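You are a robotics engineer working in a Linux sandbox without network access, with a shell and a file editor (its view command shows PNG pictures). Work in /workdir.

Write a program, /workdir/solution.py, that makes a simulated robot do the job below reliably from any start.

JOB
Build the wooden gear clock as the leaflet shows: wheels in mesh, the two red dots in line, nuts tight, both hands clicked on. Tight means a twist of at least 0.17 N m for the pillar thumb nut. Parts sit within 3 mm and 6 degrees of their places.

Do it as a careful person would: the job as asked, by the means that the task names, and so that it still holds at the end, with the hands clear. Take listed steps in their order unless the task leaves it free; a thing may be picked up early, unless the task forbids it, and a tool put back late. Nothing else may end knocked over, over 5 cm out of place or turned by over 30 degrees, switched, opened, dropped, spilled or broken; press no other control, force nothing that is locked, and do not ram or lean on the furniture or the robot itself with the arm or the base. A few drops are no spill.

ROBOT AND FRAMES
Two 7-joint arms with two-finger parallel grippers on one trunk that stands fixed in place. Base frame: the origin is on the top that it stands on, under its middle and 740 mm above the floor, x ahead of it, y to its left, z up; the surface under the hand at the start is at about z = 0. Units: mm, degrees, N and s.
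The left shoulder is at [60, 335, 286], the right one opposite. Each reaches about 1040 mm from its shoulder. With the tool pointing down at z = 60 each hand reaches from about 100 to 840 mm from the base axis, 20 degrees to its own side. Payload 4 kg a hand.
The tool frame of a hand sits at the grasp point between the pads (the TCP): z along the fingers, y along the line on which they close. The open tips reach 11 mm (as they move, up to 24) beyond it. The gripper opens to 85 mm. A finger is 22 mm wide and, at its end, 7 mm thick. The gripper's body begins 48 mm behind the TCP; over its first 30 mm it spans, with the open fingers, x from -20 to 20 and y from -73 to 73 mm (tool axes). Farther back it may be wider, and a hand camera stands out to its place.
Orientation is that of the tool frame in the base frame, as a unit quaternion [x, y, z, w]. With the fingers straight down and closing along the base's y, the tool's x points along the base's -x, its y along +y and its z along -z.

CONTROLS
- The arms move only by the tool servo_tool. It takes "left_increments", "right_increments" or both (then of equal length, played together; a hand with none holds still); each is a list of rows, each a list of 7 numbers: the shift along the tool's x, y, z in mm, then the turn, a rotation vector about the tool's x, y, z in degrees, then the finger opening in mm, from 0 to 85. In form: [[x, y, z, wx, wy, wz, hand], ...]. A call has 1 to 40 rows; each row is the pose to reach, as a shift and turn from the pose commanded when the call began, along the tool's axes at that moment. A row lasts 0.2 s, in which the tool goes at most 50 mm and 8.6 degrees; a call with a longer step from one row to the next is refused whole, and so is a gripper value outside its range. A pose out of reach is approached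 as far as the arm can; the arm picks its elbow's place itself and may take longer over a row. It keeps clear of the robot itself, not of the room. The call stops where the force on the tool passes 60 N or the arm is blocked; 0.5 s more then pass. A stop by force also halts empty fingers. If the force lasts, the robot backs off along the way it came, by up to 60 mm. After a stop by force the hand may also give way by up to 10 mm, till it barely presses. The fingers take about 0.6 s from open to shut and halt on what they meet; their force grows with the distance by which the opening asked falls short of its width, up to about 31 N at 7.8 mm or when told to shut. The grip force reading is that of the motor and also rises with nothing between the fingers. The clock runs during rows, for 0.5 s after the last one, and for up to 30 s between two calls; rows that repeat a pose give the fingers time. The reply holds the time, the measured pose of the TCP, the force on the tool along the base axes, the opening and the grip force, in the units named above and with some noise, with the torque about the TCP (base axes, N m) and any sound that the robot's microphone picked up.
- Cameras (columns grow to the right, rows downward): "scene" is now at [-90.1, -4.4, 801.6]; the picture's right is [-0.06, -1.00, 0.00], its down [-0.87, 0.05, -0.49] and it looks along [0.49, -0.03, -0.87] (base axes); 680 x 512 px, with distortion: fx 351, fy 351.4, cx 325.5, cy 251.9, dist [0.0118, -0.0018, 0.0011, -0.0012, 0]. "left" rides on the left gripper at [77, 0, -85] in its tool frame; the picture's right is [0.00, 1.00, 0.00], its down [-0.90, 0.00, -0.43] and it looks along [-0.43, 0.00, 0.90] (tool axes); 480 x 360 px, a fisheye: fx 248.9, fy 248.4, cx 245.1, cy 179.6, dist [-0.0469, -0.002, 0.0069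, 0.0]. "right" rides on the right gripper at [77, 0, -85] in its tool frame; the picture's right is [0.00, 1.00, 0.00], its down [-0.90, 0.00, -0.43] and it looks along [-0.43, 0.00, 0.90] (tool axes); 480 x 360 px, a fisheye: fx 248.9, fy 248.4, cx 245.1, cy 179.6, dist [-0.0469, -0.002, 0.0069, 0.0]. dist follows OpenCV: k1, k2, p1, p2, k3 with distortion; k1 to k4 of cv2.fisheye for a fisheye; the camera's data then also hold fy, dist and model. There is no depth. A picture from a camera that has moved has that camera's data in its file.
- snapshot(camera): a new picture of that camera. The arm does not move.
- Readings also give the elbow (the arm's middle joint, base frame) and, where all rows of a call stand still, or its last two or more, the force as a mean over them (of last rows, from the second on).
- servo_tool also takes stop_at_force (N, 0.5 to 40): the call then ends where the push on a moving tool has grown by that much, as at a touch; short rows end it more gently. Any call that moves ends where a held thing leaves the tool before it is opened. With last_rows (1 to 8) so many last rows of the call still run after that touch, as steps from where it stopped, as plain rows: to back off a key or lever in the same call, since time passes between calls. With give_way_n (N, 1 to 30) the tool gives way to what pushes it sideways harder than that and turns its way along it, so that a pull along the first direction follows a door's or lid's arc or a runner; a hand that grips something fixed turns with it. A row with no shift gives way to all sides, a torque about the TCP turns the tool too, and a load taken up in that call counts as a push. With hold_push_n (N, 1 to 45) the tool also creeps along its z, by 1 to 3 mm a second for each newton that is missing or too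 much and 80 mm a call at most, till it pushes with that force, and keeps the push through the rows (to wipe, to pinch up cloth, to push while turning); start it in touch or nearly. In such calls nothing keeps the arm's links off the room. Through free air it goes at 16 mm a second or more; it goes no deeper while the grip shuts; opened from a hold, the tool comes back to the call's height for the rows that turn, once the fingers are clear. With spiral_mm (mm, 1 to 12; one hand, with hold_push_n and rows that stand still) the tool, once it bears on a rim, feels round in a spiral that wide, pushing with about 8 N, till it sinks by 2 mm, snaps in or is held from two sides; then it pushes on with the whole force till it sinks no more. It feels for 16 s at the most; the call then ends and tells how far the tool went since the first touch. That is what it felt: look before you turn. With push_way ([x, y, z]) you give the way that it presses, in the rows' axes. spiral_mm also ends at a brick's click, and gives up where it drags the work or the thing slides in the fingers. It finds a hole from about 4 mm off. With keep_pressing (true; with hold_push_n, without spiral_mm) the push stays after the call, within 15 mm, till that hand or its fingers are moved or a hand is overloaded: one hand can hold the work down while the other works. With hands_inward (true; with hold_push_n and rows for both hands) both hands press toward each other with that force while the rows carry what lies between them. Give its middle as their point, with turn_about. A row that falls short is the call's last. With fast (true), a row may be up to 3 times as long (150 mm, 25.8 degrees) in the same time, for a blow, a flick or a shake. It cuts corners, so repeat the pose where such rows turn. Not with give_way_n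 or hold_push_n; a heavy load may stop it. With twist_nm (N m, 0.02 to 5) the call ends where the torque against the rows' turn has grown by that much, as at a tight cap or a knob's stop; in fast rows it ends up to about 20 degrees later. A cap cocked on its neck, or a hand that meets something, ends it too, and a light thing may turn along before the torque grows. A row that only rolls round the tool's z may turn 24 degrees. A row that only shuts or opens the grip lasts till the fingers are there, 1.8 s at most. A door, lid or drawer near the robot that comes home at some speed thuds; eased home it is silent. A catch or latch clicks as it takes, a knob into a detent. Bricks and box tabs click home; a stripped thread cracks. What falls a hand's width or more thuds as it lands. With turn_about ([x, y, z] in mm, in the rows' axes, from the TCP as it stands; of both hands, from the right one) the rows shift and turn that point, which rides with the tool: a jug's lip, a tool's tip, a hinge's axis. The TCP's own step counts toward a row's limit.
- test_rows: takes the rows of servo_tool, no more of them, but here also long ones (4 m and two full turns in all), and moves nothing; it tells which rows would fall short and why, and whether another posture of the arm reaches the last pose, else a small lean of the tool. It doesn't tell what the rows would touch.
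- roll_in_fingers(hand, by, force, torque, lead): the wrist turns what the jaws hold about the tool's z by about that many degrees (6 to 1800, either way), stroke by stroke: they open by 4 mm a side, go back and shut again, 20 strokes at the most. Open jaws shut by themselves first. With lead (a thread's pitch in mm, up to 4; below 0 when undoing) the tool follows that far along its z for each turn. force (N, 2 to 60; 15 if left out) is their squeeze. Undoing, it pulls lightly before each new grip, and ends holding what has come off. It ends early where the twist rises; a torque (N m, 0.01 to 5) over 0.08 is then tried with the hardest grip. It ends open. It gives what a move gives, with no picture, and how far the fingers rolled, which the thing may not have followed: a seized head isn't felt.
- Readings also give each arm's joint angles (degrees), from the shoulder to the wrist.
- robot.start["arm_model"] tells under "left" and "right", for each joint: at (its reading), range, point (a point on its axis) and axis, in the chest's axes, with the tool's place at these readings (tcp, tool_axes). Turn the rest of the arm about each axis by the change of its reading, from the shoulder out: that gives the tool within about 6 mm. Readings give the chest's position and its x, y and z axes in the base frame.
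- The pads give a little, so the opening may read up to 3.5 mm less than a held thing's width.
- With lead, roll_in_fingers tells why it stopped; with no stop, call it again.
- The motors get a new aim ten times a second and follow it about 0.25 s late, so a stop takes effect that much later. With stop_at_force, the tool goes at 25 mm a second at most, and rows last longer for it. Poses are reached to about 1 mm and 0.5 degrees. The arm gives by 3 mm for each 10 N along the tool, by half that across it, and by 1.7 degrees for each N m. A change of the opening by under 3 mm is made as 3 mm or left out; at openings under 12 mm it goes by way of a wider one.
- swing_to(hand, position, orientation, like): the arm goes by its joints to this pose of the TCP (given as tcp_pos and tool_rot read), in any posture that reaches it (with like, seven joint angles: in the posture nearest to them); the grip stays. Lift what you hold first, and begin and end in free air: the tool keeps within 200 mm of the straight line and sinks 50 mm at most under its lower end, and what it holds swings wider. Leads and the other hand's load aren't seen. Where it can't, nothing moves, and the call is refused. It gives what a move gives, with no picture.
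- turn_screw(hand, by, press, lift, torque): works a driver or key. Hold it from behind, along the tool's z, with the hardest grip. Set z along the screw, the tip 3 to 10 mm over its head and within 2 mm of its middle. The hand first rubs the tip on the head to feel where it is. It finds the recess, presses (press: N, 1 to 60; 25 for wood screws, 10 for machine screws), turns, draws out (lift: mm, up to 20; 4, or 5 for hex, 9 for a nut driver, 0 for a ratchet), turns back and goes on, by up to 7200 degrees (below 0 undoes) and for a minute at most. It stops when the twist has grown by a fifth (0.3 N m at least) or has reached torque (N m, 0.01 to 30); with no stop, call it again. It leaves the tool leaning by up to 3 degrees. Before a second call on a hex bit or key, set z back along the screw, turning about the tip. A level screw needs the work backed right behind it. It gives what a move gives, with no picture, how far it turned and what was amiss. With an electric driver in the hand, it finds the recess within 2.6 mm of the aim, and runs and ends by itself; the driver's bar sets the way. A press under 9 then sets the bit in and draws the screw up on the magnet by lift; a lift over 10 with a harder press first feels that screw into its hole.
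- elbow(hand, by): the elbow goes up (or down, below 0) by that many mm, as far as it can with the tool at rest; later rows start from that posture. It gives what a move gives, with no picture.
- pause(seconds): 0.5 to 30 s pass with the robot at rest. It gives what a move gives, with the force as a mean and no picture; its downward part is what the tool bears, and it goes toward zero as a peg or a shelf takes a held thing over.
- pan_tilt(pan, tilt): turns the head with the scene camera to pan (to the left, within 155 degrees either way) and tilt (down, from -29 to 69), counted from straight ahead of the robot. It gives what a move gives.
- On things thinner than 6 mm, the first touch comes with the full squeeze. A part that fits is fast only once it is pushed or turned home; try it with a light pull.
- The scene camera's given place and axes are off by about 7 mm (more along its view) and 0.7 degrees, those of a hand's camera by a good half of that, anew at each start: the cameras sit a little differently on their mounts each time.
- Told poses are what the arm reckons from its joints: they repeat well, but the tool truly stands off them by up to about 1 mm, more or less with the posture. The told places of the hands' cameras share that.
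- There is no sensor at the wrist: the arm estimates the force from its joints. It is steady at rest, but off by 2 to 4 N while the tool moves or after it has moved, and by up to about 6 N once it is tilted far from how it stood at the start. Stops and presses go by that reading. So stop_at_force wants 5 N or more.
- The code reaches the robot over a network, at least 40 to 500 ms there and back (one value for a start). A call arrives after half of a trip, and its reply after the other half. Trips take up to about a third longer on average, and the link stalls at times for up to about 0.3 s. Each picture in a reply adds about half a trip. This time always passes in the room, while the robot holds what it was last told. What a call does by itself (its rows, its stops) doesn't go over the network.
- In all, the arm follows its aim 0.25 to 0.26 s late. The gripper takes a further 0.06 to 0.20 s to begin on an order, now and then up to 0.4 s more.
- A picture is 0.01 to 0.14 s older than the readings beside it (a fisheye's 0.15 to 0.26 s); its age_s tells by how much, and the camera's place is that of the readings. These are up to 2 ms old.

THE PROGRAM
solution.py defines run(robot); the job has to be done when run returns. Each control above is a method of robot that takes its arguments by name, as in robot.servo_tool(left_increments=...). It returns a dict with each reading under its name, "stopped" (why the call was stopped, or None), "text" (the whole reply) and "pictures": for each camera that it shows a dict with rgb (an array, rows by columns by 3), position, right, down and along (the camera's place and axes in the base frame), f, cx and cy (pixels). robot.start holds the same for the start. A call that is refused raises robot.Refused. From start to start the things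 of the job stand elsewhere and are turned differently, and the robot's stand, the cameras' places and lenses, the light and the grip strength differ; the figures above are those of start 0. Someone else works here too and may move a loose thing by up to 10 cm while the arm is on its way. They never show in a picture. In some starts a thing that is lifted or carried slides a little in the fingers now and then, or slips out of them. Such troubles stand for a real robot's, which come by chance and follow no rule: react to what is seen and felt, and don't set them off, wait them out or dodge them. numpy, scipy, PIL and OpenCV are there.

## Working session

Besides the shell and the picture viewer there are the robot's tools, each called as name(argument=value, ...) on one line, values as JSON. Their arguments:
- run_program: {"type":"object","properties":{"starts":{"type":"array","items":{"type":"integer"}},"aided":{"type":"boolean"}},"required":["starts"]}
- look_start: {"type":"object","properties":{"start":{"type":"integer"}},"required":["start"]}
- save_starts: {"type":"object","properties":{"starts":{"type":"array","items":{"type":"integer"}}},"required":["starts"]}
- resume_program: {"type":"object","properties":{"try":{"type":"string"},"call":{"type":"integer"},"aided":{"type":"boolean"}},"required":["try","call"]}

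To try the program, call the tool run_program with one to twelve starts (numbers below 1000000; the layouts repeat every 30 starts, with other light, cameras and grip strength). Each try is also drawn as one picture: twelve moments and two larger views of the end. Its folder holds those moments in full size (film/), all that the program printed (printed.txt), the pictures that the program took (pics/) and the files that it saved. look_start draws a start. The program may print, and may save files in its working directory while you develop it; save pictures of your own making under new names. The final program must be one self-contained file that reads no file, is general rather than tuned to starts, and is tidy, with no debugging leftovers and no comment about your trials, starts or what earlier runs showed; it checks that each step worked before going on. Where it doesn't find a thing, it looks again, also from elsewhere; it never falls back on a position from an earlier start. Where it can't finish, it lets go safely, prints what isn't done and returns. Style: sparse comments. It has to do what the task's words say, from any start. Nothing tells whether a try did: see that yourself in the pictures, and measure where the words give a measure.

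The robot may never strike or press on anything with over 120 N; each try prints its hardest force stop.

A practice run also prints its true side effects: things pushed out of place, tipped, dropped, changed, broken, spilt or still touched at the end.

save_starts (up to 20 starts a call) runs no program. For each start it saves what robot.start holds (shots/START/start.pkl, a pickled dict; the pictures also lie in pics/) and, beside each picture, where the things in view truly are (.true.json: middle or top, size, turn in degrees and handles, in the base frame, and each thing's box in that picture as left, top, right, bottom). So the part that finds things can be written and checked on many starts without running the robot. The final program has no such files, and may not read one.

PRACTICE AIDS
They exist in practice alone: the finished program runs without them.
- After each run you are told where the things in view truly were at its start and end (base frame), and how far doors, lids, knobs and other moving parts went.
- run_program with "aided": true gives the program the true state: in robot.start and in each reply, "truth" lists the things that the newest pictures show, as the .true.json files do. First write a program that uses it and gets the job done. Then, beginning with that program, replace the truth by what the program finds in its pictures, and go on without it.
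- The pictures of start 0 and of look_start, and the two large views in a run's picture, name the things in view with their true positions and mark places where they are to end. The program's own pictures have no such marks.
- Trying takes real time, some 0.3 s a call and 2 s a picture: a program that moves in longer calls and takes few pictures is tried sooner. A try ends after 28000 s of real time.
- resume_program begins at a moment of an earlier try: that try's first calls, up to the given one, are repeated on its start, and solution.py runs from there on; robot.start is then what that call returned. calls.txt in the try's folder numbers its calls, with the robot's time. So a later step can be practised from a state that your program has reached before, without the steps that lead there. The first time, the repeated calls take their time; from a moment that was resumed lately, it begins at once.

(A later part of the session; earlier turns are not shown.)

```bash
cd /workdir/runs; ls | tail -8; grep -v -e spare -e stock -e leaning 018_start35/log.txt | cut -c1-200 | sed -e 's/| slid.*\] \([0-9.]*\) ERR/| slid \1 ERR/' | head -230
```

```text
017_start30
017_start34
018_start31
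018_start33
018_start35
018_start40
018_start50
018_start60
3 4s    ~  32, 33, 34, 35, 36, 37, 38, 39 (row 27: joint 6, 7 at its end (1 is at the shoulder); short by 1.0 mm and 89.0 degrees; another posture of the arm reaches the last pose)
25 42s pads 0.90 [0.27 0.85 -3.52 -0.12 0.41 -0.21]
25 42s plate? [[[315.5 -58.9 0.24] 88.7 0.70] [[332.2 181.4 -2.17] -43.1 0.11]]
41 74s calibrated left [1.10 0.72 -3.81 -0.06 -0.03 -0.51] [317.1 -59.2 0.50] 88.8 0.22 [0.74 0.72 0.77 0.75 0.64 0.69] ERR[2.00 -1.10 0.50] T0 S-0.2
63 103s pads 0.92 [1.42 -1.46 -1.74 -0.67 0.26 0.01]
63 103s plate? [[[316.1 -57.9 0.37] 88.6 0.77] [[410.0 -321.6 -3.84] 137.5 0.26]]
79 135s calibrated right [1.41 -1.40 -1.36 -0.71 0.06 -0.08] [314.9 -58.4 0.07] 88.7 0.11 [0.79 0.80 0.81 0.77 0.75 0.77] ERR[-0.10 -0.40 0.10] T0 S-0.3
79 135s == step 0 cannon pinion real 430
89 182s inspected left cannon pinion [389.9 141.4 1.21] 0.00 24.1 0.27 ERR[-0.10 10.4 -16.8] T0 S-10.9
141 268s inspected left cannon pinion [391.0 130.6 18.0] 0.00 50.2 0.57 ERR[1.00 -0.40 0.00] T0 S15.2
142 268s grip left 40 0.30 [391.0 130.6 66.0] 97.5 0
145 272s hover [-0.40 0.03 0.07] 0.57 ERR[0.60 -0.40 0.10] T0 S15.6
147 277s closed 15.2 [-0.26 -0.01 0.19] [0.70 0.20 0.80]
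153 284s in hand [0.10 0.00 48.1] [-1.35 0.22 -0.47] [0.00 -0.00 -4.42] 0.39 | slid 0.45 ERR[0.30 -0.80 0.70] T1 S15.0
153 284s plate [1.84 -0.52 0.00] 0.06 0.81 ERR[1.70 -0.90 0.50] T0 S-0.2
153 284s    near [-0.33 0.07 0.00] 0.64
157 289s in hand [-1.26 0.22 47.6] [-0.21 0.11 -0.06] [-0.00 -0.00 -0.68] 0.47 | slid 0.51 ERR[0.50 -0.50 0.80] T1 S-2.3
157 289s plate [0.13 -0.18 0.00] 0.05 0.74 ERR[1.50 -1.10 0.50] T0 S-0.2
157 289s    near [-0.16 0.10 0.00] 0.48
159 294s lowered 65.4 [-0.43 0.08 32.4] [-0.10 -0.20 0.20] True
165 299s in hand [-1.46 0.33 47.6] [-0.13 -0.17 0.09] [-0.00 -0.00 -0.11] 0.43 | slid 0.46 ERR[0.40 -0.30 0.10] T1 S-2.2
165 299s plate [0.44 -0.11 0.00] 0.12 0.81 ERR[1.90 -1.00 0.50] T0 S-0.1
165 299s    near [-0.47 -0.00 0.00] 0.64
169 304s in hand [-1.60 0.15 47.7] [-0.11 0.09 -0.05] [0.00 0.00 0.24] 0.49 | slid 0.52 ERR[-0.10 -0.40 -0.10] T1 S-2.4
169 304s plate [-0.02 -0.00 0.00] -0.02 0.74 ERR[1.40 -1.00 0.50] T0 S-0.1
169 304s    near [-0.45 0.03 0.00] 0.53
171 308s lowered 65.1 [-0.65 0.21 32.1] [-1.20 -0.40 -0.20] True
174 312s lowered 65.2 [-0.33 -0.26 32.2] [-1.10 -2.10 0.40] True
177 317s lowered 65.3 [-0.44 -0.44 32.3] [1.20 0.40 0.40] True
180 321s lowered 65.0 [-0.53 -0.26 32.0] [-0.50 0.30 -0.80] True
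183 325s lowered 65.0 [-0.22 -0.42 32.0] [-0.70 0.20 -0.30] True
189 331s plate [0.15 -0.26 0.00] -0.13 0.78 ERR[1.50 -1.20 0.50] T0 S-0.3
189 331s seated? [-0.46 -0.14 -0.09] 8.20 0.56 ERR[1.10 -1.40 0.40] T0 S14.9
189 331s DONE cannon pinion
189 331s == step 1 arbor pin real 616
197 341s inspected left arbor pin [346.3 142.9 12.0] 0.00 -0.00 0.63 ERR[1.30 -1.10 -0.30] T0
198 341s grip left 40 0.13 [346.3 142.9 48.9] 97.5 0
201 346s hover [-0.42 -0.02 0.04] 0.52 ERR[0.80 -1.10 -0.30] T0
203 351s closed 10.0 [0.77 -0.31 -0.14] [-0.60 -0.90 -0.10]
209 358s in hand [-0.41 0.00 36.8] [-0.48 0.43 -0.04] [-0.00 0.00 0.00] 0.31 | slid 0.33 ERR[0.30 -0.90 -0.60] T0
209 358s plate [-0.02 0.25 0.00] 0.13 0.73 ERR[1.50 -1.00 0.50] T0 S-0.1
209 358s    near [-0.29 -0.02 0.00] 0.62
213 364s in hand [-0.89 0.43 36.8] [0.49 0.02 0.18] [0.00 -0.00 0.00] 0.30 | slid 0.39 ERR[0.40 -0.90 -0.30] T0
213 364s plate [0.05 0.01 0.00] -0.14 0.73 ERR[1.30 -1.00 0.50] T0 S-0.3
213 364s    near [0.00 0.00 0.00] 0.00
215 368s lowered 29.2 [-0.57 0.25 6.15] [-1.70 -0.50 0.10] True
218 373s lowered 22.5 [-0.26 -0.06 -0.55] [-0.40 1.00 0.70] True
224 380s plate [0.29 0.01 0.00] -0.28 0.68 ERR[0.50 -1.00 0.50] T0 S-0.4
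224 380s seated? [0.10 0.02 -0.86] -0.00 0.66 ERR[0.20 -0.40 -0.70] T0
224 380s DONE arbor pin
224 380s == step 2 minute wheel real 661
228 385s mate 97.0 0.55
236 394s inspected left minute wheel [280.9 242.5 20.3] 0.00 68.2 0.85 ERR[0.90 -0.50 0.40] T0 S-2.8
237 394s grip left 40 11.4 [280.9 242.8 54.9] 90.0 8
240 400s hover [-0.20 -0.15 0.11] 0.83 ERR[0.70 -0.60 0.50] T0 S-2.8
242 405s closed 27.2 [0.52 0.37 0.27] [0.20 -1.30 2.20]
248 412s in hand [5.32 0.00 34.4] [-0.17 -0.06 -0.44] [1.11 0.00 -0.67] 0.78 | slid 0.77 ERR[0.70 -1.30 1.00] T1 S-2.7
248 412s plate [0.51 0.26 0.00] 0.30 0.74 ERR[1.00 -0.70 0.50] T0 S-0.1
248 412s    near [0.09 0.08 0.00] 0.54
252 418s in hand [5.14 -0.06 34.0] [0.27 -0.24 -0.01] [-0.02 0.20 0.07] 0.81 | slid 0.81 ERR[-0.00 -1.30 0.50] T1 S-3.1
252 418s plate [-0.45 -0.07 0.00] -0.45 0.72 ERR[0.70 -0.70 0.50] T0 S-0.6
252 418s    near [0.00 0.00 0.00] 0.00
254 426s lowered 33.0 [-0.80 -0.14 0.01] [-1.80 -1.60 1.10] True
260 434s plate [-0.51 -0.03 0.00] 0.10 0.69 ERR[0.60 -0.70 0.50] T0 S0.0
260 434s seated? [0.23 0.06 -0.21] 60.5 0.80 ERR[0.70 -0.30 0.40] T0 S-2.3
260 434s DONE minute wheel
260 434s == step 3 hour wheel real 714
264 438s mate 157.1 0.47
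316 527s inspected left hour wheel [402.9 240.5 20.4] 0.00 79.2 0.75 ERR[0.90 -0.50 -0.10] T0 S-9.8
317 527s grip left 40 0.00 [402.9 240.5 56.0] 90.0 0
320 533s hover [-0.55 -0.27 0.03] 0.73 ERR[0.40 -0.70 -0.10] T0 S-9.7
322 538s closed 23.2 [-0.06 0.04 -0.25] [0.50 -0.30 1.30]
328 545s in hand [-0.01 0.00 35.4] [-0.10 -0.25 -0.48] [0.41 -0.21 0.03] 0.67 | slid 0.67 ERR[-0.20 -1.30 0.60] T0 S-9.4
328 545s plate [0.70 -0.11 0.00] 0.00 0.71 ERR[1.30 -0.80 0.50] T0 S0.0
328 545s    near [-0.46 -0.19 0.00] 0.45
332 551s in hand [-0.11 -0.25 34.9] [0.53 0.10 0.22] [-0.04 0.21 0.07] 0.63 | slid 0.64 ERR[0.10 -0.60 0.80] T1 S-10.3
332 551s plate [0.12 0.07 0.00] 0.15 0.72 ERR[0.90 -0.90 0.50] T0 S0.2
332 551s    near [0.00 0.00 0.00] 0.00
334 556s lowered 79.0 [0.26 -0.08 37.0] [-0.70 -1.40 1.10] True
337 560s lowered 79.2 [0.55 -0.33 37.2] [0.40 -0.50 0.50] True
340 565s lowered 79.1 [0.33 -0.68 37.1] [-2.10 -1.00 0.50] True
343 569s lowered 79.2 [0.64 -0.78 37.2] [-0.30 0.40 0.70] True
346 578s lowered 42.0 [0.08 -0.48 -0.04] [-1.20 0.40 5.30] False
352 586s plate [0.01 -0.31 0.00] 0.18 0.69 ERR[0.80 -1.30 0.50] T0 S0.2
352 586s seated? [0.15 0.31 0.35] 69.6 0.68 ERR[1.00 -1.00 0.30] T0 S-10.2
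352 586s DONE hour wheel
352 586s == step 4 ring pillar real 875
362 601s inspected right ring pillar [247.7 -225.2 13.7] 0.00 0.00 0.80 ERR[-0.30 -0.20 -1.30] T0
363 601s grip right 40 13.1 [247.7 -225.4 45.9] -105.0 8
366 606s hover [0.04 -0.32 -0.03] 0.74 ERR[-0.20 -0.60 -1.40] T0
368 611s closed 17.5 [0.95 0.31 -0.20] [0.60 -0.50 2.30]
374 618s in hand [4.08 0.00 31.8] [-0.45 -0.19 -0.21] [-0.00 0.00 -1.76] 0.51 | slid 0.52 ERR[-0.70 -1.20 -1.00] T0
374 618s plate [-1.19 1.17 0.00] -0.23 0.65 ERR[-0.40 -0.10 0.10] T0 S-0.0
374 618s    near [-0.16 -0.02 0.00] 0.43
378 624s in hand [3.63 -0.19 31.6] [-0.05 0.16 0.06] [-0.00 -0.00 -0.76] 0.51 | slid 0.56 ERR[-0.20 -1.20 -0.50] T1
378 624s plate [0.12 -0.13 0.00] -0.34 0.75 ERR[-0.40 -0.30 0.10] T0 S-0.4
378 624s    near [0.30 -0.05 0.00] 0.44
380 629s lowered 67.7 [0.99 -0.40 36.7] [0.30 -0.90 3.00] True
383 636s lowered 46.4 [1.18 0.56 15.4] [0.90 0.50 2.90] True
386 642s lowered 29.9 [1.30 0.02 -1.11] [-0.10 -1.00 2.80] False
392 650s plate [0.45 -0.28 0.00] -0.26 0.70 ERR[-0.10 -0.40 0.10] T0 S-0.3
392 650s seated? [-0.10 0.10 -0.04] -0.00 0.45 ERR[-0.30 0.60 0.00] T0
392 650s DONE ring pillar
392 650s == step 5 ring pillar real 947
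400 661s inspected right ring pillar [265.1 -378.8 11.6] 0.00 -0.00 0.79 ERR[-0.90 0.20 -0.40] T0
401 661s grip right 40 19.6 [265.0 -378.7 43.9] -202.5 8
404 668s hover [0.03 -0.44 -0.07] 0.71 ERR[-0.90 -0.20 -0.40] T0
406 672s closed 16.8 [-0.00 -0.36 -0.07] [0.50 -0.50 1.60]
412 680s in hand [4.60 0.00 31.9] [-1.35 0.11 -0.19] [0.00 -0.00 1.12] 0.64 | slid 0.68 ERR[-0.70 -0.20 -0.50] T1
412 680s plate [-0.18 -0.30 0.00] 0.08 0.65 ERR[-0.20 -0.70 0.10] T0 S-0.2
412 680s    near [-0.39 0.47 0.00] 0.46
416 686s in hand [3.25 0.11 31.7] [0.05 0.58 0.18] [0.00 -0.00 0.78] 0.60 | slid 0.66 ERR[-0.10 -0.10 -0.30] T1
416 686s plate [0.69 -0.59 0.00] 0.13 0.64 ERR[0.10 -0.90 0.10] T0 S-0.1
416 686s    near [-0.41 0.70 0.00] 0.39
418 696s lowered 30.8 [-0.22 -0.61 -0.22] [0.50 -0.40 2.40] True
424 703s plate [0.73 -0.45 0.00] 0.02 0.66 ERR[0.10 -0.70 0.10] T0 S-0.2
424 703s seated? [-0.07 -0.24 0.20] -0.00 0.48 ERR[0.20 -1.10 0.30] T0
424 703s DONE ring pillar
424 703s == step 6 ring pillar real 1005
432 713s inspected right ring pillar [218.8 -391.1 11.8] 0.00 -0.00 0.77 ERR[-0.20 -0.10 -0.20] T0
433 713s grip right 40 49.6 [218.7 -391.0 44.9] -210.0 16
436 717s hover [-0.06 -0.12 -0.12] 0.77 ERR[-0.20 -0.30 -0.30] T0
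438 722s closed 18.0 [-0.41 -0.23 0.64] [0.50 -0.50 1.30]
444 730s in hand [9.69 0.00 32.4] [-0.54 0.37 0.12] [-0.00 -0.00 1.80] 0.62 | slid 0.65 ERR[-1.10 0.10 -0.60] T0
444 730s plate [0.24 -0.10 0.00] 0.15 0.64 ERR[0.30 -0.80 0.10] T0 S-0.0
444 730s    near [-0.69 -0.27 0.00] 0.44
448 735s in hand [9.15 0.37 32.5] [-0.30 -0.09 0.06] [0.00 0.00 -3.01] 0.55 | slid 0.59 ERR[-0.90 0.50 -0.50] T1
448 735s plate [0.03 0.16 0.00] -0.35 0.68 ERR[-0.30 -0.90 0.10] T0 S-0.4
448 735s    near [-0.28 0.04 0.00] 0.40
450 739s lowered 68.2 [-0.11 0.03 37.2] [1.00 -0.60 3.10] True
453 749s lowered 30.2 [-0.15 -0.17 -0.81] [-1.60 -1.10 1.60] True
459 756s plate [0.20 0.01 0.00] 0.03 0.68 ERR[-0.20 -0.10 0.10] T0 S-0.0
459 756s seated? [0.01 0.02 0.88] -0.00 0.50 ERR[1.20 -0.80 1.00] T0
459 756s DONE ring pillar
459 756s == step 7 chapter ring real 1062
467 765s inspected right chapter ring [402.5 -325.1 19.8] 0.00 0.06 0.99 ERR[-0.50 -0.10 -0.20] T0 S0.1
468 765s grip right 40 0.23 [448.6 -245.1 39.4] -209.9 0
471 772s hover [0.40 -0.28 0.49] 0.95 ERR[-0.10 -0.40 0.30] T0 S0.0
473 777s closed 25.5 [-0.01 0.20 0.08] [-0.60 -0.80 2.20]
479 785s in hand [0.19 92.3 19.3] [-0.14 -0.51 0.32] [0.10 -0.25 0.08] 0.78 | slid 0.79 ERR[0.40 0.50 0.10] T0 S0.2
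479 785s plate [0.30 0.37 0.00] -0.21 0.64 ERR[0.10 0.30 0.10] T0 S-0.2
483 791s in hand [0.06 91.8 19.7] [-0.04 0.08 0.02] [-0.13 0.03 0.12] 0.92 | slid 0.92 ERR[-0.40 -0.40 0.40] T0 S-0.5
483 791s plate [0.52 0.15 0.00] -0.53 0.67 ERR[0.70 0.50 0.10] T0 S-0.8
485 797s lowered 54.8 [0.01 0.29 -0.16] [-0.30 -1.60 2.10] True
491 804s plate [-0.31 0.12 0.00] 0.93 0.60 ERR[0.30 0.60 0.10] T0 S0.2
491 804s seated? [0.05 -0.02 -0.34] -0.43 0.95 ERR[-0.60 -0.50 -0.30] T0 S-0.3
491 804s DONE chapter ring
491 804s == step 8 thumb nut real 1113
499 815s inspected right thumb nut [247.4 -344.8 15.8] 0.00 -0.01 0.78 ERR[-0.60 0.20 0.30] T0
500 815s grip right 40 24.2 [247.3 -344.6 43.8] -45.0 -16
503 820s hover [-0.10 -0.05 -0.09] 0.76 ERR[-0.70 0.20 0.20] T0
505 824s closed 22.0 [0.12 -0.01 0.35] [0.30 -0.90 1.80]
511 832s in hand [-7.95 0.00 27.2] [-0.32 -0.07 0.12] [-0.00 -0.00 0.63] 0.66 | slid 0.66 ERR[0.00 0.10 0.50] T1
511 832s plate [0.25 -0.14 0.00] -0.02 0.78 ERR[0.60 0.40 0.10] T0 S0.2
511 832s    near [0.24 0.09 0.00] 0.37
515 837s in hand [-8.27 -0.07 27.4] [-0.07 -0.10 0.07] [0.00 0.00 0.09] 0.59 | slid 0.68 ERR[-0.40 -0.30 0.50] T1
515 837s plate [-0.20 0.15 0.00] 0.08 0.80 ERR[0.60 0.70 0.10] T0 S0.2
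515 837s    near [0.00 0.00 0.00] 0.00
517 842s lowered 69.5 [-0.21 -0.06 2.98] [0.30 -0.80 1.60] True
523 847s in hand [-8.33 -0.17 27.4] [-0.26 -0.01 0.08] [0.00 0.00 1.34] 0.65 | slid 0.66 ERR[-0.70 -0.50 0.30] T0
523 847s plate [-0.12 -0.08 0.00] 0.03 0.80 ERR[0.70 -0.60 0.10] T0 S0.2
523 847s    near [0.31 -0.12 0.00] 0.42
527 852s in hand [-8.59 -0.18 27.5] [0.34 -0.03 0.16] [0.00 0.00 1.22] 0.59 | slid 0.67 ERR[-0.60 -0.00 0.80] T0
527 852s plate [-0.37 0.28 0.00] 0.05 0.81 ERR[0.70 -0.40 0.10] T0 S0.2
527 852s    near [0.00 0.00 0.00] 0.00
529 857s lowered 67.1 [0.07 0.03 0.57] [0.30 -1.40 2.00] True
535 863s plate [-0.28 0.42 0.00] -0.12 0.80 ERR[-0.30 -0.30 0.10] T0 S0.1
535 863s seated? [-0.05 -0.15 1.26] 0.00 0.73 ERR[-0.80 -0.10 1.30] T0
538 868s nut [383.3 5.36 67.8] 0.71 ERR[-0.70 -0.60 1.30] T0
543 876s    ! servo_tool stopped in row 2 (right hand): the torque grew by the amount asked; the commanded pose is now the measured one
544 876s stroke 0 22.0 [-0.04 0.24 -0.34] [0.30 1.10 2.20] stopped in row 2 (right hand): the torque grew by the amount asked; the commanded pose is now the measured one 97.4 [[walnut b [317.0 -58.0 3
547 901s rolled [-0.34 0.44 -1.14] 32.8 None [[walnut b [316.0 -58.0 35.0] -1.00 0] [pillar t [383.0 6.00 71.0] -97.0 0]]
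549 934s rolled [-0.44 0.24 -1.44] 32.8 None [[walnut b [317.0 -58.0 35.0] -1.00 0] [pillar t [383.0 6.00 70.0] -97.0 0]]
551 966s rolled [0.46 -0.86 -1.64] 32.8 None [[walnut b [317.0 -59.0 35.0] -2.00 0] [pillar t [384.0 5.00 69.0] -96.0 0]]
553 998s rolled [1.36 -1.36 -2.74] 32.8 None [[walnut b [317.0 -59.0 35.0] -2.00 0] [pillar t [384.0 4.00 68.0] -96.0 0]]
555 1031s rolled [1.06 -1.36 -3.44] 32.8 None [[walnut b [317.0 -59.0 35.0] -2.00 0] [pillar t [384.0 4.00 67.0] -96.0 0]]
557 1064s rolled [1.76 -1.56 -3.64] 33.5 None [[walnut b [317.0 -59.0 35.0] -2.00 0] [pillar t [384.0 4.00 66.0] -86.0 0]]
558 1077s    ! roll_in_fingers stopped: the twist at the wrist rose to the torque asked for
559 1077s rolled [1.76 -1.76 -3.64] 32.5 the twist at the wrist rose to the torque asked for [[walnut b [317.0 -59.0 35.0] -2.00 0] [pillar t [384.0 4.00 66.0] -99.0 0]]
566 1085s plate [0.40 -1.57 0.00] -0.21 0.80 ERR[0.10 -0.80 0.10] T0 S0.9
566 1085s seated? [-0.23 -0.50 -6.96] -0.00 0.70 ERR[-0.40 -0.20 -0.90] T0
566 1085s DONE thumb nut
566 1085s == step 9 thumb nut real 1619
574 1096s inspected right thumb nut [247.7 -265.3 15.2] 0.00 -0.02 0.76 ERR[-0.30 -0.30 -0.30] T0
575 1096s grip right 40 22.7 [247.5 -265.2 43.2] -195.0 16
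578 1100s hover [0.07 0.04 0.04] 0.80 ERR[-0.30 -0.20 -0.20] T0
580 1106s closed 20.5 [0.16 -0.00 0.14] [0.00 -1.50 2.60]
586 1113s in hand [7.76 0.00 26.9] [0.13 0.38 -0.04] [-0.00 0.00 -0.41] 0.77 | slid 0.78 ERR[-1.20 0.30 -0.50] T1
586 1113s plate [-0.13 0.38 0.00] -0.14 0.86 ERR[0.00 -0.40 0.10] T0 S0.7
586 1113s    near [0.29 -0.18 0.00] 0.34
590 1118s in hand [7.89 0.38 26.9] [0.41 -0.12 0.14] [0.00 -0.00 -0.01] 0.77 | slid 0.77 ERR[-0.80 -0.10 -0.40] T1
590 1118s plate [-0.19 0.14 0.00] 0.06 0.75 ERR[0.10 -0.50 0.10] T0 S0.8
590 1118s    near [0.13 0.06 0.00] 0.48
592 1122s lowered 69.9 [0.82 0.03 3.37] [0.20 -0.40 1.80] True
598 1128s in hand [8.30 0.26 27.0] [0.12 0.22 0.05] [-0.00 0.00 -0.38] 0.77 | slid 0.77 ERR[-0.40 -0.80 0.10] T0
598 1128s plate [-0.10 0.18 0.00] -0.31 0.89 ERR[0.20 -0.40 0.10] T0 S0.4
598 1128s    near [0.27 -0.16 0.00] 0.45
602 1133s in hand [8.42 0.49 27.1] [0.11 -0.00 0.07] [-0.00 -0.00 0.00] 0.76 | slid 0.77 ERR[-0.10 -0.00 -0.20] T0
602 1133s plate [-0.20 0.01 0.00] 0.30 0.74 ERR[0.30 -0.60 0.10] T0 S0.7
602 1133s    near [-0.22 0.46 0.00] 0.51
604 1137s lowered 69.4 [0.33 0.46 2.89] [-0.30 -0.70 2.70] True
607 1142s lowered 66.6 [-1.02 -0.15 0.09] [1.30 -0.20 1.80] True
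613 1148s plate [-0.49 0.01 0.00] 0.42 0.73 ERR[-0.00 -0.60 0.10] T0 S0.8
613 1148s seated? [-0.06 0.67 0.36] 0.00 0.74 ERR[0.10 -0.20 0.40] T0
617 1160s nut [227.8 -32.8 66.9] 0.79 ERR[-0.20 0.20 0.40] T0
623 1171s stroke 0 21.5 [-0.41 -0.23 -0.24] [0.60 -4.20 1.70] None -81.0 [[walnut b [316.0 -59.0 35.0] -2.00 0] [pillar t [227.0 -33.0 72.0] 6.00 0]]
629 1185s stroke 1 20.5 [-0.71 0.27 -2.04] [-1.70 -0.50 0.40] None -77.5 [[walnut b [315.0 -59.0 35.0] -2.00 0] [pillar t [227.0 -32.0 71.0] 84.0 0]]
635 1200s stroke 2 20.5 [-0.21 0.07 -2.34] [-2.70 -2.10 0.20] None -76.4 [[walnut b [316.0 -60.0 35.0] -2.00 0] [pillar t [227.0 -33.0 70.0] 173.0 0]]
640 1212s    ! servo_tool stopped in row 3 (right hand): the torque grew by the amount asked; the commanded pose is now the measured one
641 1212s stroke 3 20.5 [0.29 -0.53 -2.74] [0.10 -0.60 1.20] stopped in row 3 (right hand): the torque grew by the amount asked; the commanded pose is now the measured one 52.6 [[walnut b [316.0 -60.0
644 1236s rolled [-0.31 -0.23 -3.64] 31.5 None [[walnut b [316.0 -60.0 35.0] -2.00 0] [pillar t [227.0 -33.0 69.0] 121.0 0]]
646 1268s rolled [0.19 -0.73 -4.14] 31.5 None [[walnut b [316.0 -60.0 35.0] -2.00 0] [pillar t [227.0 -33.0 68.0] 121.0 0]]
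648 1301s rolled [-0.31 -0.63 -5.24] 31.5 None [[walnut b [316.0 -60.0 35.0] -2.00 0] [pillar t [228.0 -34.0 67.0] 121.0 0]]
649 1337s    ! roll_in_fingers stopped: the twist at the wrist rose to the torque asked for
650 1337s rolled [-0.31 -0.83 -5.64] 31.5 the twist at the wrist rose to the torque asked for [[walnut b [316.0 -61.0 35.0] -2.00 0] [pillar t [228.0 -33.0 66.0] -90.0 0]]
657 1346s plate [-0.95 -1.08 0.00] -0.53 0.72 ERR[0.00 0.30 0.10] T0 S0.3
657 1346s seated? [-0.15 0.15 -5.42] 0.00 0.74 ERR[-0.70 -0.90 0.60] T0
657 1346s DONE thumb nut
657 1346s == step 10 thumb nut real 2123
665 1358s inspected right thumb nut [203.5 -499.1 -0.09] 0.00 0.00 0.78 ERR[-0.50 -0.10 -0.60] T0
666 1358s grip right 40 13.4 [203.4 -499.1 27.0] -195.0 8
669 1364s hover [0.04 -0.39 -0.12] 0.80 ERR[-0.40 -0.50 -0.70] T0
671 1369s closed 21.5 [0.29 -0.13 0.78] [-0.60 -1.80 1.60]
677 1377s in hand [3.81 0.00 27.8] [-0.14 0.20 0.01] [0.00 -0.00 0.27] 0.78 | slid 0.78 ERR[-0.90 -0.80 -0.50] T0
677 1377s plate [0.02 -0.14 0.00] -0.06 0.79 ERR[0.00 0.20 0.10] T0 S0.2
677 1377s    near [0.41 -0.46 0.00] 0.38
681 1382s in hand [3.67 0.20 27.8] [0.05 0.14 -0.03] [0.00 -0.00 -0.87] 0.76 | slid 0.76 ERR[-0.70 -0.70 -0.50] T0
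681 1382s plate [-0.22 0.35 0.00] -0.01 0.74 ERR[0.20 0.10 0.10] T0 S0.2
681 1382s    near [0.13 -0.47 0.00] 0.19
683 1386s lowered 69.5 [0.30 -0.23 2.95] [-0.70 -0.90 1.10] True
```

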